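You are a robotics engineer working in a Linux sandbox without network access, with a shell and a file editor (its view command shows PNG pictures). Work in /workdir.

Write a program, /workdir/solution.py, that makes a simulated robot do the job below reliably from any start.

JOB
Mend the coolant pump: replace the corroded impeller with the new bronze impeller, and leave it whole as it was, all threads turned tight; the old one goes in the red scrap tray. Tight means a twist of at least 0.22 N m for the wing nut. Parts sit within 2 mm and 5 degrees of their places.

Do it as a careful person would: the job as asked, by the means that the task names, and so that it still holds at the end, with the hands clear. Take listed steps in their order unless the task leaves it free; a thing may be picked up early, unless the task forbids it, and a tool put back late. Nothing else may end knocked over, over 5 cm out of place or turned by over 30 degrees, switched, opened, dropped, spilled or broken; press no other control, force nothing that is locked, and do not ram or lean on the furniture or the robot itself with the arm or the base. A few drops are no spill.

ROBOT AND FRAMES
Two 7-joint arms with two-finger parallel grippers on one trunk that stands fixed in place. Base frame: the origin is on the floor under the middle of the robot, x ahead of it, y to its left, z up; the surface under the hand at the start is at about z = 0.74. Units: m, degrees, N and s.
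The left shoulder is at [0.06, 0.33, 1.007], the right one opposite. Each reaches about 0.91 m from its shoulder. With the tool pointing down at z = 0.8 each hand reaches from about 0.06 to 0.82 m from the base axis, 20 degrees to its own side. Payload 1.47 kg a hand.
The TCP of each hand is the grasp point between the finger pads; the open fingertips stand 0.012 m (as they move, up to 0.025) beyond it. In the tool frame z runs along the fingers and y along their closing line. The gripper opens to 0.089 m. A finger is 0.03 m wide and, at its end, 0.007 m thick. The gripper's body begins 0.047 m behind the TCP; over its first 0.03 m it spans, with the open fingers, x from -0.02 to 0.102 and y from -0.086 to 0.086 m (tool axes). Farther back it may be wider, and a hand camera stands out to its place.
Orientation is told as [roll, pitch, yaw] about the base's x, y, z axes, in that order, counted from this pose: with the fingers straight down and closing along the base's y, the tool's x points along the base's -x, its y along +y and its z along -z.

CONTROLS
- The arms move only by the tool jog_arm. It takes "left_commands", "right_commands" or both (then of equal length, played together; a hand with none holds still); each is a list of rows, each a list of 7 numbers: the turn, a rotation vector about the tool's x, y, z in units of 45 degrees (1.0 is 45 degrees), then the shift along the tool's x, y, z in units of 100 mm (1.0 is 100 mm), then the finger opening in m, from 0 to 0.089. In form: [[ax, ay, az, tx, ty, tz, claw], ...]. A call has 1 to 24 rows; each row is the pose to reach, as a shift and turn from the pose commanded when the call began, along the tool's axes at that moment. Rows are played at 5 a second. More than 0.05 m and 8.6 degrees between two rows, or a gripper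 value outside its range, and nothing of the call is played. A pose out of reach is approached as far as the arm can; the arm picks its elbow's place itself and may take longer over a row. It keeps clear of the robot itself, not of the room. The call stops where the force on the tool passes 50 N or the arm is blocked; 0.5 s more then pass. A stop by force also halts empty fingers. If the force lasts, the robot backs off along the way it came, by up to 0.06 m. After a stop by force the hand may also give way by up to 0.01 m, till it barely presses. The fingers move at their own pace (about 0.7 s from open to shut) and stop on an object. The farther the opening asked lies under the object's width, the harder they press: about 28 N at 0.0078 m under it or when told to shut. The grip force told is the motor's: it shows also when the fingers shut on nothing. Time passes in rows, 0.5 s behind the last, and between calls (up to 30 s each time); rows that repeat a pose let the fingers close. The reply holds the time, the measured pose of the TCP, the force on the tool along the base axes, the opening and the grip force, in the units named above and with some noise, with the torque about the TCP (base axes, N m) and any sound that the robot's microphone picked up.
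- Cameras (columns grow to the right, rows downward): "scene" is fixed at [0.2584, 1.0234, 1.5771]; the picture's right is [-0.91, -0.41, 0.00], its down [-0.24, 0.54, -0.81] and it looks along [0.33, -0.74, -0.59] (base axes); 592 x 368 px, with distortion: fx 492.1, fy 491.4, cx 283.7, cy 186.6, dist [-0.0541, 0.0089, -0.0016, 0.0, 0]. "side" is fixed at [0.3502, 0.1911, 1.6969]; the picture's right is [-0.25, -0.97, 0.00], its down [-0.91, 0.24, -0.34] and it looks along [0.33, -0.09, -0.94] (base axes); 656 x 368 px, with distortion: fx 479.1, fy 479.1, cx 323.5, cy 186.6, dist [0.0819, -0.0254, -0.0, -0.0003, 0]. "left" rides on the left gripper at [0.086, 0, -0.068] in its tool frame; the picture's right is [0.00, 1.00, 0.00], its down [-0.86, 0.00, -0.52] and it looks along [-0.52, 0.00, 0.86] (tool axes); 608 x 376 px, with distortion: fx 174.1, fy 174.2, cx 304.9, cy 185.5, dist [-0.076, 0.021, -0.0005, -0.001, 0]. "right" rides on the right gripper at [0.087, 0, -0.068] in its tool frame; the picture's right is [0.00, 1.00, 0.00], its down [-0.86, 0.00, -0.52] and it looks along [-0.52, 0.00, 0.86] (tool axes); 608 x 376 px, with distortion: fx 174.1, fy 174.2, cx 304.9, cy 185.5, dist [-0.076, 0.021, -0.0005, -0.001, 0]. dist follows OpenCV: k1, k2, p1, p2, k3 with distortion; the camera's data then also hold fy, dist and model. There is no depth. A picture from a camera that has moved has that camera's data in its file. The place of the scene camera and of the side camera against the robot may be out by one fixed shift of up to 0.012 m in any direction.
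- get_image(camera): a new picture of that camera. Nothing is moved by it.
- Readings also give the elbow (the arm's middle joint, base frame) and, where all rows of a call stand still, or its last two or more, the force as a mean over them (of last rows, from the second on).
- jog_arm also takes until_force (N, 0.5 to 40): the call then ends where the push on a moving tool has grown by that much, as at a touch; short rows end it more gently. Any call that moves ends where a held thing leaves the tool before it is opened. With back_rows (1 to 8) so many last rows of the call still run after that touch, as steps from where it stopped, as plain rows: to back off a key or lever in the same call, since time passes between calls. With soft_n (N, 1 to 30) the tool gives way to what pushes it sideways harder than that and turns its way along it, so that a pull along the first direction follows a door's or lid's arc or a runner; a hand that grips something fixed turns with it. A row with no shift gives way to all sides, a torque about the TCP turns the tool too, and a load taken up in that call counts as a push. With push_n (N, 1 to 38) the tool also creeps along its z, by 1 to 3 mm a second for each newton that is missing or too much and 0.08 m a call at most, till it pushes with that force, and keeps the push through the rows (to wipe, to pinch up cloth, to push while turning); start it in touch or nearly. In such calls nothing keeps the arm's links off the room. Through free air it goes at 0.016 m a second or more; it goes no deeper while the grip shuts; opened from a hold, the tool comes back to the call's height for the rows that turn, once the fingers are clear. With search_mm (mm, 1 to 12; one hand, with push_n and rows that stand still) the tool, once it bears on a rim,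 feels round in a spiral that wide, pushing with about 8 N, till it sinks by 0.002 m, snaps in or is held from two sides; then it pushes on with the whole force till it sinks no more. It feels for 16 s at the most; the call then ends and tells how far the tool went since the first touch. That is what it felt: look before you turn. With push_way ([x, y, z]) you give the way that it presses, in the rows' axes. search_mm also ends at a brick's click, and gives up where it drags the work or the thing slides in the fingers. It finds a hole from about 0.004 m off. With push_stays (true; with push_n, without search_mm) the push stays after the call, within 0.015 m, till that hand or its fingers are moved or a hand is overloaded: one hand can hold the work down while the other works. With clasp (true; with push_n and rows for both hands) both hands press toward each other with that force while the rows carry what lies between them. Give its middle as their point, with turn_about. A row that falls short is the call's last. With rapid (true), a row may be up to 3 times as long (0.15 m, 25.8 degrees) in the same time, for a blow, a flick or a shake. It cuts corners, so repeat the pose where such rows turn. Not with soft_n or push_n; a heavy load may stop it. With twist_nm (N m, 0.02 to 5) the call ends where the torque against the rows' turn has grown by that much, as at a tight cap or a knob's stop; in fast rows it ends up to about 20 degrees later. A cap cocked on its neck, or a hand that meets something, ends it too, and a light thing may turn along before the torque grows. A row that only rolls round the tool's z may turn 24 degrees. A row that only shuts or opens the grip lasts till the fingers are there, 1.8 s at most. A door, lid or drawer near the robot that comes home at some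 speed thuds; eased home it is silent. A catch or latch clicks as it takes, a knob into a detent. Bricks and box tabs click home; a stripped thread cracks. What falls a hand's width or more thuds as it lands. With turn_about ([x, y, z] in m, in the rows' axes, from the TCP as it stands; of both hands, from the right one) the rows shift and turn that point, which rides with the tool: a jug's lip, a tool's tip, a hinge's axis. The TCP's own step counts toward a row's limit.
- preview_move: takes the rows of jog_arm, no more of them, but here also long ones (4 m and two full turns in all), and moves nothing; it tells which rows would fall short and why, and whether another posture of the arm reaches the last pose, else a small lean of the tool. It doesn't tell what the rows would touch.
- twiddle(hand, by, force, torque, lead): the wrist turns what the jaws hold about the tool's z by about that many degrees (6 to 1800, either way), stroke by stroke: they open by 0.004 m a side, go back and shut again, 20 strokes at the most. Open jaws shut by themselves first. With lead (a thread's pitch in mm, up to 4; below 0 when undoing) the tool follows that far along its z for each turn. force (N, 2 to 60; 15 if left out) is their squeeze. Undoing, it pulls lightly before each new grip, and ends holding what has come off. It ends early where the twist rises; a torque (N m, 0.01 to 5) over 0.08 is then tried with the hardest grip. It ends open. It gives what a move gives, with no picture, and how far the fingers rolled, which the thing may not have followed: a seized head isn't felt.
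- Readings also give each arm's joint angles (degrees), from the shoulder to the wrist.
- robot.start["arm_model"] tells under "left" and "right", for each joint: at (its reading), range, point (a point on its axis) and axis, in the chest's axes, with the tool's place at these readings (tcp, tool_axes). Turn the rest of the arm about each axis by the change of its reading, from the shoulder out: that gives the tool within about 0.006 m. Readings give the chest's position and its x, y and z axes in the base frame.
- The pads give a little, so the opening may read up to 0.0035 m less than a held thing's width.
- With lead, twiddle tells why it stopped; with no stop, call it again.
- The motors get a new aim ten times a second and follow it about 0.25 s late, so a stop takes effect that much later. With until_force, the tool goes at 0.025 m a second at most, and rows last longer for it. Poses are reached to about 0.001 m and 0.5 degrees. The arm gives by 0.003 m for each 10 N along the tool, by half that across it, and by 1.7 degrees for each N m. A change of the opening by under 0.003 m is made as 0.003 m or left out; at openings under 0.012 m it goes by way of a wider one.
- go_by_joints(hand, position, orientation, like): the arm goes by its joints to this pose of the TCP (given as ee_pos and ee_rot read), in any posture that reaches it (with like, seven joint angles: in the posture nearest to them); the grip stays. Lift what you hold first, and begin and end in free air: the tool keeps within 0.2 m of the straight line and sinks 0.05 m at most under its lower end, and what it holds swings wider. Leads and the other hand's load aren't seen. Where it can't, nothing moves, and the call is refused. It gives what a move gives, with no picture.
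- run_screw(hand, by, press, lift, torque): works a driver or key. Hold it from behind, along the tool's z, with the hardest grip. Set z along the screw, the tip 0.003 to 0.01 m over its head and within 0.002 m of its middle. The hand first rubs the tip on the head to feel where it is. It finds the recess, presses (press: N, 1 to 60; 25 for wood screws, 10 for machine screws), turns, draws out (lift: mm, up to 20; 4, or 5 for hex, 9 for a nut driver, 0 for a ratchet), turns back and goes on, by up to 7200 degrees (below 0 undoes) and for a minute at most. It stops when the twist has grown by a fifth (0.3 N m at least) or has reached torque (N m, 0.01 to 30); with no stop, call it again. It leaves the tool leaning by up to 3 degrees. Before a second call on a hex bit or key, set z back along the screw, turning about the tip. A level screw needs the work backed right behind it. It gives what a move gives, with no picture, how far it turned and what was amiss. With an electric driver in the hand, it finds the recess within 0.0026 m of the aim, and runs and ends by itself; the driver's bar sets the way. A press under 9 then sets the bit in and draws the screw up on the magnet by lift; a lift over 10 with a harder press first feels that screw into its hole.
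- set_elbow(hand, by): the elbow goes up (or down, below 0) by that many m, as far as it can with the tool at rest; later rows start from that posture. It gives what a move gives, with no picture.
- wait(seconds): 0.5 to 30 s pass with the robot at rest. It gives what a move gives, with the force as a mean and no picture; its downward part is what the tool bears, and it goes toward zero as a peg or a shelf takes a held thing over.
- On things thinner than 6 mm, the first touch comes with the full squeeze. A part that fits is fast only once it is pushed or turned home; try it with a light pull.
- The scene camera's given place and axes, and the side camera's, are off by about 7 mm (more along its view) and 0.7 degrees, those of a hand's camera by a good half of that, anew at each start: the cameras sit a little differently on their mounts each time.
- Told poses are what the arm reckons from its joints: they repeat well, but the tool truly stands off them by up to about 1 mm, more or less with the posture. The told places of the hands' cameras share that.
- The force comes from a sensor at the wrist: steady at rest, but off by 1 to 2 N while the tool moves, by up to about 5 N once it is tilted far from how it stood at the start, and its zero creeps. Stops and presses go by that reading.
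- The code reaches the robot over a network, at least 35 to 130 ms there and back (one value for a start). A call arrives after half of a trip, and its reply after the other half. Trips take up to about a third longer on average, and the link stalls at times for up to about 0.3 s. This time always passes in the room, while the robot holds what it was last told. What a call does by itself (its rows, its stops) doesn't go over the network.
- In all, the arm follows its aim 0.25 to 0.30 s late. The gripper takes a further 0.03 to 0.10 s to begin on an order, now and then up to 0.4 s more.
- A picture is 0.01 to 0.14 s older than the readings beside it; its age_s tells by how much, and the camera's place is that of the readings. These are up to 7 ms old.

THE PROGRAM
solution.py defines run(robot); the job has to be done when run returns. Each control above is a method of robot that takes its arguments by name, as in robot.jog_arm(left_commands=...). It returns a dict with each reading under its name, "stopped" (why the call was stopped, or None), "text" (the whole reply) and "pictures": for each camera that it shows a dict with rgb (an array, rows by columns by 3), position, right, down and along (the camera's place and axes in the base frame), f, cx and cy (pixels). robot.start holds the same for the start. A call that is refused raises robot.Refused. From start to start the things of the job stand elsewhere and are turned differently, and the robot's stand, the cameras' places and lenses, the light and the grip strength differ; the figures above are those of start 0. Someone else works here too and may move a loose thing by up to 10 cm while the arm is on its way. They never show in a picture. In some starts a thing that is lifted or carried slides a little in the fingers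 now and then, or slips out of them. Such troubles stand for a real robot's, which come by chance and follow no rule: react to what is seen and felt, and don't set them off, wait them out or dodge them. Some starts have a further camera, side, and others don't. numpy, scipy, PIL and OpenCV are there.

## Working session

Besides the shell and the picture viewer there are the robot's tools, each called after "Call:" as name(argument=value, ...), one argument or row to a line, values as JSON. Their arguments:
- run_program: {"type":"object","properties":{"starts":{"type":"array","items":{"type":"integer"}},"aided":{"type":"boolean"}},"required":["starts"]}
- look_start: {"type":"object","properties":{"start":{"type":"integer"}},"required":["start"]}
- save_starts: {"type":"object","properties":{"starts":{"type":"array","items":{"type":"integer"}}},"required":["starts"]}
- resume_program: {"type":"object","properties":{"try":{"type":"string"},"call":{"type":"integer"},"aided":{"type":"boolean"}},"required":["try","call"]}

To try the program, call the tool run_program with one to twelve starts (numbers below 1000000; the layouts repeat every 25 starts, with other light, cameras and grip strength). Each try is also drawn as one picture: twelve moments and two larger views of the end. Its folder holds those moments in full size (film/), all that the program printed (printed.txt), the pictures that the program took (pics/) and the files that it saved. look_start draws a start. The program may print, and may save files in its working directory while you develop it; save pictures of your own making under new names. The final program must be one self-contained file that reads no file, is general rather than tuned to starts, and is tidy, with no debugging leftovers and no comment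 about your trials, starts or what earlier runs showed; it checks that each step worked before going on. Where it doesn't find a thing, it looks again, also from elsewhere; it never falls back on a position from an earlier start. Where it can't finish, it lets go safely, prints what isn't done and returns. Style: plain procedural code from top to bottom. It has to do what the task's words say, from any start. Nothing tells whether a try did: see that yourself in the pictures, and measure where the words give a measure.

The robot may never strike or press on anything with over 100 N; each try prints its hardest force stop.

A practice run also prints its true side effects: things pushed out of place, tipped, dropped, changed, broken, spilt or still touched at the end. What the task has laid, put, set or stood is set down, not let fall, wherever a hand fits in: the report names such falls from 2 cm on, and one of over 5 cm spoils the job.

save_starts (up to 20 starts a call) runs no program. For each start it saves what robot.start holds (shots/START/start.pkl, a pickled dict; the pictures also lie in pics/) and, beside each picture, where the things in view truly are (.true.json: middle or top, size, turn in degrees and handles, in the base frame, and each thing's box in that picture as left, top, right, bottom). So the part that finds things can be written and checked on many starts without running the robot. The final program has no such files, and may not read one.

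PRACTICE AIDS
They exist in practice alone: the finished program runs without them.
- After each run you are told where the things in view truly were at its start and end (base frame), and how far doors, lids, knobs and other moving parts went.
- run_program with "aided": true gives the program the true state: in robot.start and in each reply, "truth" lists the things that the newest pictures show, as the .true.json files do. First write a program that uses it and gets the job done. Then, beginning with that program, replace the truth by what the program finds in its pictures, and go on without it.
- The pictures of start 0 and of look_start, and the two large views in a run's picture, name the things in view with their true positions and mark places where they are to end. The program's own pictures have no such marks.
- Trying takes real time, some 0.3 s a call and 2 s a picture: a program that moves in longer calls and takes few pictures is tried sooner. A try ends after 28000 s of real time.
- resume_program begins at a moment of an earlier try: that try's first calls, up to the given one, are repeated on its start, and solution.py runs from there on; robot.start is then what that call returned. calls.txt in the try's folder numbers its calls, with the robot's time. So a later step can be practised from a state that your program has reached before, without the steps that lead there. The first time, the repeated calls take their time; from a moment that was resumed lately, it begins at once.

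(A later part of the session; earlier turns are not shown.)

Call:
run_program(
  starts=[0,5,4,12,7,21],
  aided=true,
)

```text
start 0: the program ran to its end; ended at 924 s after 437 calls; force stops 0; side effects: none; picture: runs/018_start0/film.png
truly, at the start (base frame, m): bronze impeller middle [0.712, 0.372, 0.754], turned -107.0 degrees; pump cover middle [0.671, 0.13, 0.824], turned -90.0 degrees; wing nut middle [0.726, 0.13, 0.822], turned -90.0 degrees; wing nut middle [0.627, 0.187, 0.822], turned -90.0 degrees; wing nut middle [0.627, 0.073, 0.822], turned -90.0 degrees; corroded impeller middle [0.66, 0.13, 0.797], turned -90.0 degrees; scrap top [0.677, -0.083, 0.744], turned -102.0 degrees
truly, at the end (base frame, m): bronze impeller middle [0.66, 0.13, 0.797], turned -90.0 degrees; pump cover middle [0.672, 0.13, 0.824], turned -90.0 degrees; wing nut middle [0.726, 0.13, 0.822], turned 159.0 degrees; wing nut middle [0.627, 0.187, 0.822], turned 77.0 degrees; wing nut middle [0.627, 0.073, 0.822], turned 153.0 degrees; corroded impeller middle [0.682, -0.084, 0.758], turned -104.0 degrees; scrap top [0.677, -0.083, 0.744], turned -102.0 degrees

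start 5: the program ran to its end; ended at 909 s after 429 calls; force stops 0; side effects: none; picture: runs/018_start5/film.png
truly, at the start (base frame, m): bronze impeller middle [0.706, 0.14, 0.754], turned -150.0 degrees; pump cover middle [0.672, -0.02, 0.824], turned -90.0 degrees; wing nut middle [0.726, -0.02, 0.822], turned -90.0 degrees; wing nut middle [0.627, 0.037, 0.822], turned -90.0 degrees; wing nut middle [0.627, -0.077, 0.822], turned -90.0 degrees; corroded impeller middle [0.66, -0.02, 0.797], turned -90.0 degrees; scrap top [0.681, -0.258, 0.744], turned -78.0 degrees
truly, at the end (base frame, m): bronze impeller middle [0.66, -0.02, 0.797], turned -151.0 degrees; pump cover middle [0.671, -0.02, 0.824], turned -90.0 degrees; wing nut middle [0.726, -0.02, 0.822], turned -2.0 degrees; wing nut middle [0.627, 0.037, 0.822], turned 115.0 degrees; wing nut middle [0.627, -0.077, 0.822], turned -149.0 degrees; corroded impeller middle [0.682, -0.258, 0.758], turned -119.0 degrees; scrap top [0.681, -0.258, 0.744], turned -78.0 degrees

start 4: the program ran to its end; ended at 884 s after 434 calls; force stops 0; side effects: none; picture: runs/018_start4/film.png
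truly, at the start (base frame, m): bronze impeller middle [0.737, -0.015, 0.754], turned -109.0 degrees; pump cover middle [0.622, -0.07, 0.824], turned -90.0 degrees; wing nut middle [0.676, -0.07, 0.822], turned -90.0 degrees; wing nut middle [0.577, -0.013, 0.822], turned -90.0 degrees; wing nut middle [0.577, -0.127, 0.822], turned -90.0 degrees; corroded impeller middle [0.61, -0.07, 0.797], turned -90.0 degrees; scrap top [0.638, -0.288, 0.744], turned -114.0 degrees; red scrap tray middle [0.638, -0.288, 0.755], turned -114.0 degrees
truly, at the end (base frame, m): bronze impeller middle [0.61, -0.07, 0.797], turned 29.0 degrees; pump cover middle [0.622, -0.07, 0.824], turned -90.0 degrees; wing nut middle [0.676, -0.07, 0.822], turned 120.0 degrees; wing nut middle [0.577, -0.013, 0.822], turned 118.0 degrees; wing nut middle [0.577, -0.127, 0.822], turned -150.0 degrees; corroded impeller middle [0.641, -0.29, 0.758], turned -114.0 degrees; scrap top [0.638, -0.288, 0.744], turned -114.0 degrees

start 12: the program ran to its end; ended at 966 s after 472 calls; force stops 0; side effects: none; picture: runs/018_start12/film.png
truly, at the start (base frame, m): bronze impeller middle [0.816, 0.27, 0.754], turned -81.0 degrees; pump cover middle [0.671, 0.08, 0.824], turned -90.0 degrees; wing nut middle [0.726, 0.08, 0.822], turned -90.0 degrees; wing nut middle [0.627, 0.137, 0.822], turned -90.0 degrees; wing nut middle [0.627, 0.023, 0.822], turned -90.0 degrees; corroded impeller middle [0.66, 0.08, 0.797], turned -90.0 degrees; scrap top [0.556, -0.115, 0.744], turned -61.0 degrees; red scrap tray middle [0.556, -0.115, 0.755], turned -61.0 degrees
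truly, at the end (base frame, m): bronze impeller middle [0.66, 0.08, 0.797], turned 150.0 degrees; pump cover middle [0.672, 0.08, 0.824], turned -90.0 degrees; wing nut middle [0.726, 0.08, 0.822], turned 146.0 degrees; wing nut middle [0.627, 0.137, 0.822], turned 78.0 degrees; wing nut middle [0.627, 0.023, 0.822], turned -146.0 degrees; corroded impeller middle [0.555, -0.114, 0.758], turned -110.0 degrees; scrap top [0.556, -0.115, 0.744], turned -61.0 degrees

start 7: the program ran to its end; ended at 938 s after 476 calls; force stops 0; side effects: none; picture: runs/018_start7/film.png
truly, at the start (base frame, m): bronze impeller middle [0.68, 0.21, 0.754], turned -72.0 degrees; pump cover middle [0.621, 0.08, 0.824], turned -90.0 degrees; wing nut middle [0.676, 0.08, 0.822], turned -90.0 degrees; wing nut middle [0.577, 0.137, 0.822], turned -90.0 degrees; wing nut middle [0.577, 0.023, 0.822], turned -90.0 degrees; corroded impeller middle [0.61, 0.08, 0.797], turned -90.0 degrees; scrap top [0.607, -0.238, 0.744], turned -67.0 degrees; red scrap tray middle [0.607, -0.238, 0.755], turned -67.0 degrees
truly, at the end (base frame, m): bronze impeller middle [0.61, 0.08, 0.797], turned -153.0 degrees; pump cover middle [0.622, 0.08, 0.824], turned -90.0 degrees; wing nut middle [0.676, 0.08, 0.822], turned 136.0 degrees; wing nut middle [0.577, 0.137, 0.822], turned 72.0 degrees; wing nut middle [0.577, 0.023, 0.822], turned 157.0 degrees; corroded impeller middle [0.607, -0.238, 0.758], turned -127.0 degrees; scrap top [0.607, -0.238, 0.744], turned -67.0 degrees; red scrap tray middle [0.607, -0.238, 0.755], turned -67.0 degrees

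start 21: the program ran to its end; ended at 416 s after 176 calls; force stops 0; side effects: none; picture: runs/018_start21/film.png
truly, at the start (base frame, m): bronze impeller middle [0.474, 0.015, 0.754], turned -19.0 degrees; pump cover middle [0.621, -0.02, 0.824], turned -90.0 degrees; wing nut middle [0.676, -0.02, 0.822], turned -90.0 degrees; wing nut middle [0.577, 0.037, 0.822], turned -90.0 degrees; wing nut middle [0.577, -0.077, 0.822], turned -90.0 degrees; corroded impeller middle [0.61, -0.02, 0.797], turned -90.0 degrees; scrap top [0.61, -0.238, 0.744], turned -55.0 degrees; red scrap tray middle [0.61, -0.238, 0.755], turned -55.0 degrees
truly, at the end (base frame, m): bronze impeller middle [0.474, 0.015, 0.754], turned -19.0 degrees; pump cover middle [0.446, -0.325, 0.76], turned -120.0 degrees; wing nut middle [0.471, -0.115, 0.75], turned 179.0 degrees; wing nut middle [0.503, 0.117, 0.75], turned 179.0 degrees; wing nut middle [0.408, -0.059, 0.75], turned -170.0 degrees; corroded impeller middle [0.61, -0.02, 0.797], turned -90.0 degrees; scrap top [0.61, -0.238, 0.744], turned -55.0 degrees; red scrap tray middle [0.61, -0.238, 0.755], turned -55.0 degrees
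the corroded impeller slipped out of the fingers; trying again
Not done: the corroded impeller cannot be gripped where it lies
```

```bash
cd /workdir; tail -n +26 runs/018_start0/log.txt | grep -v "look\|torque grew" | cut -c1-420; 
```

```text
  50.2 #30      fit scrap tray [679.7 -92.0 734.2|-12.2 0.4 -0.0] d [-0.3 -5.7 -6.1] q 0.85 
  50.2 #30      fit bronze impeller [688.0 356.0 740.3|-30.0 0.0 0.0] d [0. 0. 0.] q 0.00 
  50.2 #30      fit bronze impeller [712.4 372.3 741.7|-16.6 0.2 -0.1] d [ 0.4 -1.7  1.5] q 0.90 
  50.2 #30 STEP remove_nut
 134.7 #49   spin 2453 (1.2,) -> False turned 2453 wing 23 [([0.726, 0.13, 0.829], -154.0, 0)]
 134.7 #49       l [727.0 130.1 817.5|233.6 -0.1 -0.2] F [-0.5, 0.0, -0.1] T [0.01, -0.07, 0.0] o 0.0211 0.0
 136.3 #50   plan wing nut [727.3 130.8 819.8|2543.4 0.0 0.0] ('left', '[727.3 130.8 823.3|23.4 0.0 0.0]', '[496.0 100.0 743.8|3.4 0.0 0.0]') cpu 0.0
 144.5 #56   fingers 0.000 l [727.2 130.8 823.3|23.5 0.2 -0.0] F [-0.6, 0.5, 0.3] T [0.03, -0.05, -0.01] o 0.0161 27.9
 153.0 #63      fit wing nut [495.9 100.0 765.2|2526.7 0.4 0.8] d [-0.2 -0.2  0.1] q 0.72 
 153.0 #63   grip [0.0 -0.0 -3.5|2519.9 -0.2 0.1] -> [0.0 -0.0 -3.5|2519.9 -0.2 0.1] [([0.495, 0.1, 0.775], -173.0, 0)]
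 157.0 #65   lower True sank 9.6 l [496.3 100.2 744.2|3.5 0.3 0.1] F [-0.1, -0.1, 0.2] T [0.01, -0.04, 0.0] o 0.0161 27.4
 158.2 #66   fingers 0.046 l [496.3 100.2 744.1|3.5 0.3 0.1] F [-0.3, 0.0, 0.1] T [0.02, -0.03, -0.01] o 0.0456 0.1
 159.1 #67   released wing nut [496.4 100.2 740.7|2523.4 0.1 0.2] [([0.495, 0.1, 0.75], -173.0, 0)]
 159.1 #67 STEP remove_nut
 242.1 #87   spin 2456 (1.2,) -> False turned 2456 wing 26 [([0.627, 0.187, 0.829], -152.0, 0)]
 242.1 #87       l [628.4 188.6 816.9|236.0 -0.2 0.1] F [0.0, 0.2, 0.3] T [-0.02, 0.0, -0.01] o 0.0208 0.0
 243.6 #88   plan wing nut [628.1 187.7 819.8|2725.9 0.0 0.0] ('left', '[628.1 187.7 823.3|25.9 0.0 0.0]', '[512.0 208.0 743.8|15.9 0.0 0.0]') cpu 0.0
 251.9 #94   fingers 0.000 l [628.3 187.9 823.2|25.9 0.1 -0.2] F [-0.2, 0.2, 0.1] T [0.02, -0.02, -0.01] o 0.0161 27.6
 258.6 #101      fit wing nut [513.3 209.0 764.5|2716.8 -0.4 1.9] d [ 1.   0.9 -1. ] q 0.48 
 258.6 #101   grip [-0.3 -0.0 -3.4|2700.0 0.0 0.2] -> [-0.3 -0.0 -3.4|2700.0 0.0 0.2] [([0.511, 0.207, 0.775], -152.0, 0)]
 262.7 #103   lower True sank 10.2 l [512.6 208.0 743.5|16.1 -0.2 -0.2] F [-0.1, 0.0, 0.2] T [0.01, -0.04, -0.01] o 0.0155 27.7
 264.0 #104   fingers 0.046 l [512.6 208.1 743.5|16.1 -0.2 -0.2] F [-0.2, 0.0, 0.2] T [0.0, -0.03, 0.0] o 0.0456 0.1
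 264.8 #105   released wing nut [512.3 207.9 740.1|2716.1 -0.2 0.0] [([0.511, 0.207, 0.75], -152.0, 0)]
 264.8 #105 STEP remove_nut
 348.2 #125   spin 2445 (1.2,) -> False turned 2445 wing 16 [([0.627, 0.072, 0.829], -160.0, 0)]
 348.2 #125       l [628.6 72.8 817.2|225.7 -0.2 0.1] F [-0.3, 0.4, 0.2] T [-0.06, -0.05, -0.02] o 0.0208 0.1
 349.9 #126   plan wing nut [628.4 73.4 819.8|2355.7 0.0 0.0] ('left', '[628.4 73.4 823.3|15.7 0.0 0.0]', '[528.0 24.0 743.8|5.7 0.0 0.0]') cpu 0.0
 358.1 #132   fingers 0.000 l [628.1 73.8 822.9|15.8 0.0 -0.1] F [-0.4, 0.1, 0.4] T [-0.01, -0.06, -0.01] o 0.0161 27.8
 364.5 #139      fit wing nut [528.5 23.3 764.8|2351.8 -1.5 -0.4] d [ 0.5 -0.5 -0.3] q 0.74 
 364.5 #139   grip [0.1 -0.0 -3.1|2339.9 0.0 0.1] -> [0.1 -0.0 -3.1|2339.9 0.0 0.1] [([0.527, 0.023, 0.774], -168.0, 1)]
 368.6 #141   lower True sank 9.5 l [527.9 24.3 743.9|5.9 0.1 -0.1] F [-0.5, 0.1, 0.8] T [0.0, -0.01, -0.01] o 0.0161 28.3
 369.6 #142   fingers 0.046 l [527.9 24.3 743.8|5.9 0.1 -0.1] F [-0.2, 0.1, 0.3] T [0.0, -0.02, -0.01] o 0.0459 0.1
 370.5 #143   released wing nut [528.1 24.4 740.8|2345.8 0.1 0.0] [([0.527, 0.024, 0.75], -168.0, 0)]
 370.5 #143 STEP park
 370.5 #143   plan cover [661.3 130.6 804.3|0.1 0.0 0.0] ('left', '[661.3 130.6 820.3|11.7 0.0 0.0]', '[560.0 324.0 756.3|31.7 0.0 0.0]') cpu 0.1
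 379.9 #150   fingers 0.000 l [661.2 131.1 820.2|11.8 0.0 0.0] F [-0.2, -0.5, 0.5] T [0.07, -0.09, -0.03] o 0.0428 27.9
 386.8 #156      fit cover [559.8 324.0 764.9|20.0 -0.0 0.2] d [ 0.1 -0.4 -0.2] q 0.86 
 386.8 #156   grip [-0.0 -0.0 -15.9|-11.7 0.0 0.0] -> [-0.2 -0.4 -16.1|-11.9 0.1 -0.0] [([0.57, 0.327, 0.785], -70.0, 0)]
 391.1 #158   lower True sank 10.1 l [559.9 324.4 756.3|31.9 -0.0 0.2] F [-0.4, -0.2, -1.9] T [0.01, -0.05, -0.03] o 0.0428 28.2
 392.4 #159   fingers 0.068 l [560.0 324.4 756.3|31.9 -0.0 0.2] F [-0.4, 0.0, 0.6] T [0.02, -0.06, -0.02] o 0.0676 0.1
 393.4 #160   released cover [559.9 324.0 740.2|20.0 0.1 0.3] [([0.57, 0.327, 0.76], -70.0, 0)]
 393.4 #160 STEP scrap_old_impeller
 393.4 #160   plan corroded impeller [661.3 130.6 783.3|0.1 0.0 0.0] ('left', '[661.3 130.6 801.9|11.7 2.0 -9.8]', '[679.7 -92.2 756.8|-0.7 0.3 -10.0]') cpu 1.4
 404.0 #168   fingers 0.000 l [661.1 130.5 801.8|11.4 1.9 -9.9] F [-0.5, 0.0, 0.2] T [0.07, -0.05, -0.02] o 0.0236 28.1
 412.3 #175      fit corroded impeller [680.5 -91.4 790.0|-12.5 1.5 -1.2] d [0.9 0.6 1. ] q 0.47 
 412.3 #175   grip [-3.1 0.0 -18.2|-11.3 0.1 10.1] -> [-2.0 0.6 -17.5|-11.5 1.7 9.3] [([0.678, -0.093, 0.803], -104.0, 0)]
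 412.3 #175      fit scrap tray [683.7 -83.6 740.2|-12.2 0.0 0.1] d [-1.7 -0.1 -0.1] q 0.90 
 417.0 #177   lower True sank 8.1 l [682.8 -83.4 763.7|-0.6 -1.5 -9.4] F [-0.2, -0.1, -1.1] T [0.02, -0.03, -0.03] o 0.0232 27.9
 418.2 #178   fingers 0.045 l [682.8 -83.4 763.7|-0.6 -1.5 -9.4] F [-0.3, -0.1, 0.5] T [0.01, -0.03, -0.02] o 0.045 0.0
 419.9 #179   released corroded impeller [683.7 -83.3 746.2|-12.1 0.4 -0.1] [([0.682, -0.084, 0.758], -104.0, 0)]
 419.9 #179 STEP fit_into_pump
 419.9 #179   plan bronze impeller [712.4 372.3 741.7|-16.6 0.2 -0.1] ('left', '[712.3 372.2 757.7|33.7 0.2 -0.1]', '[661.3 130.6 799.3|50.5 0.0 0.0]') cpu 0.1
 429.3 #185      fit bronze impeller [712.2 372.7 740.9|-17.3 -0.1 0.2] d [-0.1  0.4  0.6] q 0.89 
 433.3 #188   fingers 0.000 l [712.3 373.1 757.0|33.8 0.1 -0.0] F [-0.5, 0.2, 0.4] T [-0.03, -0.15, -0.02] o 0.0236 28.1
 440.9 #194      fit bronze impeller [661.3 130.3 817.0|0.7 -0.0 -0.2] d [ 0.2 -0.8  0.7] q 0.84 
 440.9 #194   grip [-0.3 -0.0 -16.1|-51.1 -0.1 0.3] -> [-0.8 -0.7 -15.4|-50.5 -0.3 0.1] [([0.66, 0.13, 0.83], -90.0, 0)]
 447.5 #196   lower True sank 31.8 l [661.1 131.6 799.9|50.7 0.2 0.1] F [-0.7, -0.2, -2.0] T [-0.02, -0.08, -0.02] o 0.0236 27.4
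 448.5 #197   fingers 0.045 l [661.2 131.6 800.1|50.7 0.2 0.1] F [-0.4, 0.0, 0.3] T [0.0, -0.07, -0.02] o 0.0453 0.0
 450.2 #198   released bronze impeller [661.0 130.6 784.5|0.2 -0.1 -0.1] [([0.66, 0.13, 0.797], -90.0, 0)]
 451.9 #201      fit bronze impeller [661.5 131.2 783.5|-0.5 -0.4 -0.1] d [0.2 0.6 0.2] q 0.83 
 451.9 #201 STEP fit_into_pump
 451.9 #201   plan cover [559.9 324.0 740.2|20.0 0.1 0.3] ('left', '[559.9 323.9 756.2|39.3 0.1 0.3]', '[661.3 130.6 820.3|19.4 0.0 0.0]') cpu 0.1
 457.4 #206      fit cover [560.2 324.1 740.1|20.0 0.0 0.1] d [ 0.4  0.1 -0.2] q 0.93 
 462.9 #209   fingers 0.000 l [560.6 323.5 756.3|39.3 0.1 0.2] F [-1.1, 0.4, 0.4] T [-0.11, -0.13, -0.04] o 0.0431 27.9
 470.1 #215      fit cover [661.1 130.1 830.4|0.6 0.1 -0.0] d [-0.2 -0.4  0.1] q 0.82 
 470.1 #215   grip [0.1 0.0 -16.2|-19.3 -0.1 -0.1] -> [-0.2 -0.3 -16.2|-18.9 -0.1 -0.0] [([0.672, 0.129, 0.85], -89.0, 0)]
 475.9 #217   lower True sank 25.9 l [661.8 131.2 820.5|19.0 0.2 0.1] F [-0.5, 0.0, -1.9] T [-0.05, -0.11, -0.02] o 0.0431 27.4
 476.9 #218   fingers 0.068 l [661.8 131.2 820.7|19.0 0.2 0.1] F [-0.6, 0.1, 0.3] T [-0.01, -0.09, -0.02] o 0.0676 0.0
 478.0 #219   released cover [661.6 130.9 804.3|0.1 0.1 -0.0] [([0.672, 0.13, 0.824], -90.0, 0)]
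 479.7 #222      fit cover [661.8 131.1 804.4|0.3 0.1 -0.0] d [0.5 0.4 0.1] q 0.87 
 479.7 #222 STEP refit_nut
 479.7 #222   plan wing nut [496.4 100.2 740.7|2523.4 0.1 0.2] ('left', '[496.4 100.2 744.2|3.4 0.1 0.2]', '[727.3 130.8 823.3|20.1 0.0 0.0]') cpu 0.0
 483.7 #226      fit wing nut [496.5 100.1 740.3|2527.3 0.0 0.1] d [ 1.1 -0.1 -0. ] q 0.86 
 487.7 #229   fingers 0.000 l [496.4 100.3 743.5|7.4 0.1 0.1] F [-0.5, 0.1, 0.4] T [-0.01, -0.08, -0.02] o 0.0161 28.0
 495.1 #235      fit wing nut [727.9 133.0 829.7|2539.4 3.9 1.1] d [ 0.7  1.5 -0.4] q 0.60 
 495.1 #235   grip [0.1 -0.0 -3.2|2519.9 -0.1 -0.0] -> [1.3 1.2 -3.6|2519.2 3.8 -0.2] [([0.726, 0.13, 0.84], -160.0, 0)]
 499.0 #237   lower True sank 10.8 l [727.0 130.9 823.1|20.8 -3.4 -1.2] F [1.2, 0.6, -0.1] T [0.04, -0.06, 0.0] o 0.0161 27.7
 500.2 #238   fingers 0.046 l [726.3 129.4 823.0|20.8 -3.4 -1.2] F [-0.5, 0.0, 0.3] T [-0.01, -0.07, -0.02] o 0.0459 0.1
 501.9 #239   released wing nut [727.9 132.3 819.5|2540.1 0.2 -0.0] [([0.726, 0.13, 0.829], -159.0, 0)]
 584.7 #257   spin -2880 (0.07,) -> True turned -2173 wing 7 [([0.726, 0.13, 0.822], 172.0, 0)]
 584.7 #257       l [727.3 130.9 816.6|157.3 0.1 -0.0] F [-0.9, -0.1, 0.2] T [0.02, -0.14, -0.02] o 0.0205 0.0
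 586.1 #258 STEP refit_nut
 586.1 #258   plan wing nut [512.3 207.9 740.1|2716.1 -0.2 0.0] ('left', '[512.3 208.0 743.6|16.1 -0.2 0.0]', '[628.1 187.7 823.3|300.1 0.0 0.0]') cpu 0.0
 593.8 #264      fit wing nut [512.9 207.8 740.3|2728.1 -0.0 0.1] d [ 0.5  0.9 -0. ] q 0.91 
 593.8 #264   plan wing nut [512.9 207.8 740.3|2728.1 -0.0 0.1] ('left', '[512.9 207.8 743.8|28.1 -0.0 0.1]', '[628.1 187.7 823.3|300.1 0.0 0.0]') cpu 0.0
 597.5 #269      fit wing nut [512.6 207.8 740.3|2728.2 -0.1 0.1] d [ 0.7 -0.   0. ] q 0.90 
 601.6 #272   fingers 0.000 l [512.5 207.3 743.7|28.1 -0.0 0.1] F [-0.7, -0.2, 0.3] T [0.02, -0.1, -0.02] o 0.0161 27.8
 610.4 #278      fit wing nut [627.6 186.4 830.2|3000.0 -1.9 3.2] d [-0.2 -1.5 -0.3] q 0.65 
 610.4 #278   grip [0.3 0.0 -3.4|2700.1 -0.0 -0.0] -> [0.3 0.0 -3.4|2700.1 -0.0 -0.0] [([0.627, 0.188, 0.84], 120.0, 0)]
 614.0 #280   lower True sank 10.8 l [627.4 187.7 822.9|300.2 -0.1 0.0] F [-0.8, -0.4, 0.8] T [0.0, -0.06, -0.05] o 0.0161 28.2
 615.3 #281   fingers 0.046 l [628.2 187.9 822.8|300.2 -0.1 0.0] F [-0.9, -0.4, 0.3] T [0.06, -0.12, -0.02] o 0.0459 0.1
 616.3 #282   released wing nut [627.6 187.4 819.5|3000.3 -0.2 0.1] [([0.627, 0.187, 0.829], 120.0, 0)]
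 694.2 #300   spin -2880 (0.07,) -> True turned -2164 wing -64 [([0.627, 0.187, 0.822], 103.0, 0)]
 694.2 #300       l [628.0 186.8 817.8|86.5 0.1 -0.0] F [-0.5, -0.1, 0.3] T [-0.01, -0.07, -0.01] o 0.0208 0.1
 695.6 #301 STEP refit_nut
 695.6 #301   plan wing nut [528.1 24.4 740.8|2345.8 0.1 0.0] ('left', '[528.1 24.4 744.3|5.8 0.1 0.0]', '[628.4 73.4 823.3|20.1 0.0 0.0]') cpu 0.0
 701.3 #307      fit wing nut [528.7 24.2 740.3|2352.9 0.0 0.1] d [ 0.6 -0.1  0. ] q 0.91 
 705.3 #310   fingers 0.000 l [528.0 24.5 743.9|12.7 0.0 -0.1] F [-0.8, -0.1, 0.7] T [0.01, -0.11, -0.01] o 0.0161 28.1
 710.5 #316      fit wing nut [628.9 74.1 829.4|2361.7 2.4 0.1] d [ 0.7  0.9 -0.9] q 0.52 
 710.5 #316   grip [0.6 -0.0 -3.6|2340.2 0.0 0.2] -> [0.6 -0.0 -3.6|2340.2 0.0 0.2] [([0.626, 0.072, 0.84], -161.0, 1)]
 713.9 #318   lower True sank 10.9 l [628.2 74.0 823.0|20.0 0.3 -0.1] F [-0.5, 0.4, 0.9] T [0.04, -0.12, -0.01] o 0.0161 27.9
 715.1 #319   fingers 0.046 l [627.6 73.3 823.2|20.0 0.3 -0.1] F [-0.8, -0.3, 0.6] T [0.05, -0.1, -0.01] o 0.0459 0.1
 716.0 #320   released wing nut [628.7 74.2 819.4|2360.2 0.2 0.1] [([0.627, 0.073, 0.829], -160.0, 0)]
 798.0 #338   spin -2880 (0.07,) -> True turned -2167 wing 13 [([0.627, 0.073, 0.822], 177.0, 0)]
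 798.0 #338       l [627.9 73.6 817.2|163.2 0.2 -0.1] F [-0.6, 0.9, 0.9] T [-0.1, -0.11, 0.0] o 0.0211 0.1
 800.5 #339 STEP tighten
 808.5 #346   fingers 0.021 l [727.0 130.9 817.3|187.3 0.1 0.0] F [-0.8, 0.1, 0.8] T [-0.01, -0.11, -0.02] o 0.0211 0.0
 820.3 #356 curve 24:-0.01 28:-0.01 32:-0.02 36:-0.02 40:-0.02 44:-0.01 48:-0.02 52:-0.02 56:0.65 [([0.726, 0.13, 0.822], 160.0, 0)] [([0.672, 0.13, 0.824], -90.0, 0)]
 820.3 #357    !! jog_arm ['stopped in row 2 (left hand): the held thing left the tool; the commanded pose is now the measured one']
 829.2 #364   fingers 0.021 l [628.2 187.6 817.7|116.5 0.1 0.0] F [-0.7, 0.2, 0.6] T [-0.02, -0.1, -0.01] o 0.0208 0.0
 846.2 #377 curve 24:-0.01 28:-0.02 32:-0.02 36:-0.02 40:-0.02 44:0.03 48:-0.02 52:0.00 56:-0.02 60:-0.02 64:0.15 68:0.70 [([0.627, 0.187, 0.822], 78.0, 0)] [([0.672, 0.13, 0.824], -90.0, 0)]
 846.2 #378    !! jog_arm ['stopped in row 2 (left hand): the held thing left the tool; the commanded pose is now the measured one']
 855.9 #385   fingers 0.021 l [628.3 73.3 817.4|193.1 0.1 -0.1] F [-0.5, 0.1, 0.3] T [-0.02, -0.06, -0.02] o 0.0208 0.0
 868.7 #396 curve 24:-0.02 28:-0.02 32:-0.02 36:-0.02 40:-0.02 44:-0.02 48:0.07 52:-0.02 56:0.00 60:0.43 [([0.627, 0.073, 0.822], 169.0, 0)] [([0.672, 0.13, 0.824], -90.0, 0)]
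 877.5 #403   fingers 0.021 l [727.3 130.9 817.1|161.1 0.0 0.0] F [-0.6, 0.1, 0.6] T [-0.02, -0.07, -0.02] o 0.0211 0.0
 883.6 #408 curve 24:-0.02 28:-0.02 32:0.01 36:0.52 [([0.726, 0.13, 0.822], 160.0, 0)] [([0.672, 0.13, 0.824], -90.0, 0)]
 892.8 #415   fingers 0.021 l [628.0 187.7 817.2|258.5 0.0 0.2] F [-0.7, 0.3, 0.6] T [-0.04, -0.1, -0.02] o 0.0211 0.2
 898.8 #420 curve 24:-0.02 28:-0.02 32:0.04 36:0.52 [([0.627, 0.187, 0.822], 77.0, 0)] [([0.672, 0.13, 0.824], -90.0, 0)]
 907.6 #427   fingers 0.021 l [628.5 73.5 817.6|163.3 0.2 -0.1] F [-0.7, 0.3, 0.4] T [-0.04, -0.1, -0.02] o 0.0211 0.0
 914.9 #433    !! jog_arm ['stopped in row 2 (left hand): the held thing left the tool; the commanded pose is now the measured one']
 917.7 #434 curve 24:-0.01 28:-0.01 32:-0.02 36:0.03 40:0.02 44:0.50 [([0.627, 0.073, 0.822], 154.0, 0)] [([0.672, 0.13, 0.824], -90.0, 0)]
```

```bash
cd /workdir; tail -12 runs/018_start21/log.txt | cut -c1-420; grep -h "curve" runs/018_start{5,4,12,7}/log.txt | cut -c1-330
```

```text
 387.3 #157   grip [-0.1 -0.0 -16.0|0.1 -0.2 -0.0] -> [-0.7 -0.0 -16.7|0.2 0.0 0.2] [([0.445, -0.324, 0.784], -120.0, 0)]
 391.4 #159   lower True sank 9.8 r [436.5 -320.5 755.7|-30.7 0.0 -0.1] F [-0.3, -0.2, -2.5] T [0.03, -0.04, 0.01] o 0.0441 27.8
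 392.3 #160   fingers 0.068 r [436.6 -320.5 755.8|-30.7 -0.0 -0.2] F [-0.3, 0.0, -0.2] T [-0.01, -0.04, 0.01] o 0.0676 0.1
 393.3 #161   released cover [435.9 -320.1 739.0|-30.5 0.1 -0.0] [([0.446, -0.325, 0.76], -120.0, 0)]
 393.3 #161 STEP scrap_old_impeller
 393.3 #161   plan corroded impeller [611.1 -21.0 781.8|-0.7 0.0 0.0] ('right', '[611.1 -21.0 797.8|-0.7 0.0 0.0]', '[606.2 -244.9 755.7|-25.3 0.0 -0.3]') cpu 0.2
 404.2 #169   fingers 0.000 r [611.1 -21.1 798.0|-0.7 -0.1 -0.1] F [0.1, -1.2, 0.4] T [-0.05, 0.0, 0.0] o 0.0239 27.7
 404.2 #170    !! jog_arm ['stopped in row 10 (right hand): the held thing left the tool; the commanded pose is now the measured one']
 407.4 #171 RECOVER <run_path>.Mishap: the corroded impeller slipped out of the fingers [('bronze impeller', [0.474, 0.015, 0.754], 0), ('pump cover', [0.446, -0.325, 0.76], 0), ('wing nut', [0.471, -0.115, 0.75], 0), ('wing nut', [0.503, 0.117, 0.75], 0), ('wing nut', [0.408, -0.059, 0.75], 0), ('corroded impeller', [0.61, -0.02, 0.797], 0), ('red scrap tray', [0.61, -0.238, 0.755], 0)]
 409.3 #173   fingers 0.046 r [611.3 -21.5 832.5|-0.7 -0.0 -0.1] F [-0.3, 0.1, 0.2] T [-0.02, -0.03, 0.01] o 0.046 0.1
 410.3 #174   plan corroded impeller [611.1 -21.0 738.8|-0.7 0.0 0.0] None cpu 0.6
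 410.3 #174 RECOVER <run_path>.Trouble: the corroded impeller cannot be gripped where it lies [('bronze impeller', [0.474, 0.015, 0.754], 0), ('pump cover', [0.446, -0.325, 0.76], 0), ('wing nut', [0.471, -0.115, 0.75], 0), ('wing nut', [0.503, 0.117, 0.75], 0), ('wing nut', [0.408, -0.059, 0.75], 0), ('corroded impeller', [0.61, -0.02, 0.797], 0), ('red scrap tray', [0.61, -0.238, 0.755], 0)]
 802.2 #349 curve 24:0.00 28:0.01 32:0.01 36:0.00 40:0.15 44:0.58 [([0.726, -0.02, 0.822], -1.0, 0)] [([0.671, -0.02, 0.824], -90.0, 0)]
 834.1 #372 curve 24:-0.01 28:-0.02 32:-0.02 36:0.04 40:0.09 44:0.11 48:-0.01 52:-0.01 56:0.01 60:-0.01 64:0.01 68:-0.01 72:0.00 76:-0.01 80:0.59 [([0.627, 0.037, 0.822], 119.0, 0)] [([0.671, -0.02, 0.824], -90.0, 0)]
 858.5 #391 curve 24:-0.01 28:-0.01 32:0.00 36:0.00 40:-0.01 44:-0.01 48:0.03 52:-0.01 56:0.02 60:-0.01 64:0.64 [([0.627, -0.077, 0.822], -149.0, 0)] [([0.671, -0.02, 0.824], -90.0, 0)]
 873.3 #403 curve 24:0.01 28:0.10 32:0.56 [([0.726, -0.02, 0.822], -2.0, 0)] [([0.671, -0.02, 0.824], -90.0, 0)]
 887.7 #414 curve 24:0.00 28:0.00 32:0.80 [([0.627, 0.037, 0.822], 115.0, 0)] [([0.671, -0.02, 0.824], -90.0, 0)]
 902.5 #426 curve 24:0.00 28:-0.01 32:0.04 36:0.59 [([0.627, -0.077, 0.822], -149.0, 0)] [([0.671, -0.02, 0.824], -90.0, 0)]
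 785.7 #352 curve 24:0.00 28:0.00 32:-0.01 36:-0.01 40:0.00 44:0.05 48:0.04 52:0.03 56:0.09 60:0.60 [([0.676, -0.07, 0.822], 122.0, 0)] [([0.622, -0.07, 0.824], -90.0, 0)]
 807.0 #371 curve 24:0.00 28:0.01 32:0.00 36:0.02 40:0.04 44:0.06 48:0.08 52:0.08 56:0.00 60:0.06 64:0.20 [([0.577, -0.013, 0.822], 146.0, 0)] [([0.622, -0.07, 0.824], -90.0, 0)]
 829.9 #391 curve 24:0.01 28:0.00 32:0.00 36:0.01 40:0.00 44:0.06 48:0.00 52:0.09 56:0.00 60:0.01 64:-0.01 68:0.17 [([0.577, -0.127, 0.822], -143.0, 0)] [([0.622, -0.07, 0.824], -90.0, 0)]
 842.8 #402 curve 24:0.00 28:0.03 32:0.57 [([0.676, -0.07, 0.822], 120.0, 0)] [([0.622, -0.07, 0.824], -90.0, 0)]
 864.4 #419 curve 24:0.00 28:0.05 32:0.01 36:0.00 40:0.02 44:0.01 48:0.01 52:0.04 56:0.45 [([0.577, -0.013, 0.822], 118.0, 0)] [([0.622, -0.07, 0.824], -90.0, 0)]
 879.1 #431 curve 24:0.00 28:0.01 32:0.00 36:0.42 [([0.577, -0.127, 0.822], -150.0, 0)] [([0.622, -0.07, 0.824], -90.0, 0)]
 816.2 #346 curve 24:0.01 28:0.01 32:0.01 36:0.07 40:0.09 44:0.48 [([0.726, 0.08, 0.822], 148.0, 0)] [([0.672, 0.08, 0.824], -90.0, 0)]
 844.9 #368 curve 24:0.01 28:0.01 32:0.01 36:0.01 40:0.01 44:0.01 48:0.01 52:0.05 56:0.01 60:0.09 64:0.01 67:0.07 71:0.00 75:0.53 [([0.627, 0.137, 0.822], 82.0, 0)] [([0.672, 0.08, 0.824], -90.0, 0)]
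 897.8 #417 curve 24:0.01 28:0.01 32:0.01 36:0.01 40:0.05 44:0.04 48:0.05 52:0.04 56:0.02 60:0.03 64:0.05 68:0.05 72:0.04 76:0.04 80:0.03 84:0.04 88:0.05 92:0.05 96:0.03 100:0.05 104:0.05 108:0.04 112:0.04 116:0.04 120:0.04 124:0.03 128:0.04 132:0.05 136:0.05 140:0.05 144:0.05 148:0.05 152:0.05 156:0.04 160:0.05 164:0.05 168:0.0
 911.8 #428 curve 24:0.01 28:0.06 32:0.54 [([0.726, 0.08, 0.822], 146.0, 0)] [([0.672, 0.08, 0.824], -90.0, 0)]
 929.1 #441 curve 24:0.01 28:0.01 32:0.03 36:0.11 40:0.54 [([0.627, 0.137, 0.822], 78.0, 0)] [([0.672, 0.08, 0.824], -90.0, 0)]
 960.2 #469 curve 24:0.01 28:0.01 32:0.04 36:0.04 40:0.05 44:0.03 48:0.04 52:0.04 56:0.05 60:0.04 64:0.03 68:0.04 72:0.04 76:0.05 80:0.05 84:0.04 88:0.03 92:0.04 96:0.04 100:0.04 [([0.627, 0.023, 0.822], -146.0, 0)] [([0.672, 0.08, 0.824], -90.0, 0)]
 827.6 #388 curve 24:0.00 28:0.00 32:0.00 36:0.00 40:0.01 44:0.11 48:0.65 [([0.676, 0.08, 0.822], 136.0, 0)] [([0.622, 0.08, 0.824], -90.0, 0)]
 854.0 #412 curve 24:-0.01 28:0.00 32:0.00 36:0.01 40:0.01 44:0.03 48:0.03 52:0.02 56:0.04 60:0.05 64:0.05 68:0.07 72:0.10 76:0.01 80:0.09 84:0.23 [([0.577, 0.137, 0.822], 96.0, 0)] [([0.622, 0.08, 0.824], -90.0, 0)]
 883.6 #435 curve 24:0.00 28:0.00 32:0.00 36:0.00 40:0.00 44:0.00 48:0.02 52:0.01 56:-0.01 60:0.11 64:0.01 68:0.00 72:0.01 76:0.00 80:0.61 [([0.577, 0.023, 0.822], 158.0, 0)] [([0.622, 0.08, 0.824], -90.0, 0)]
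 896.0 #445 curve 24:0.01 28:0.53 [([0.676, 0.08, 0.822], 136.0, 0)] [([0.622, 0.08, 0.824], -90.0, 0)]
 918.0 #461 curve 24:0.00 28:0.01 32:0.00 36:-0.01 40:0.03 44:0.30 48:-0.01 52:0.61 [([0.577, 0.137, 0.822], 76.0, 0)] [([0.622, 0.08, 0.824], -90.0, 0)]
 931.6 #473 curve 24:0.00 28:0.11 32:0.56 [([0.577, 0.023, 0.822], 157.0, 0)] [([0.622, 0.08, 0.824], -90.0, 0)]
```

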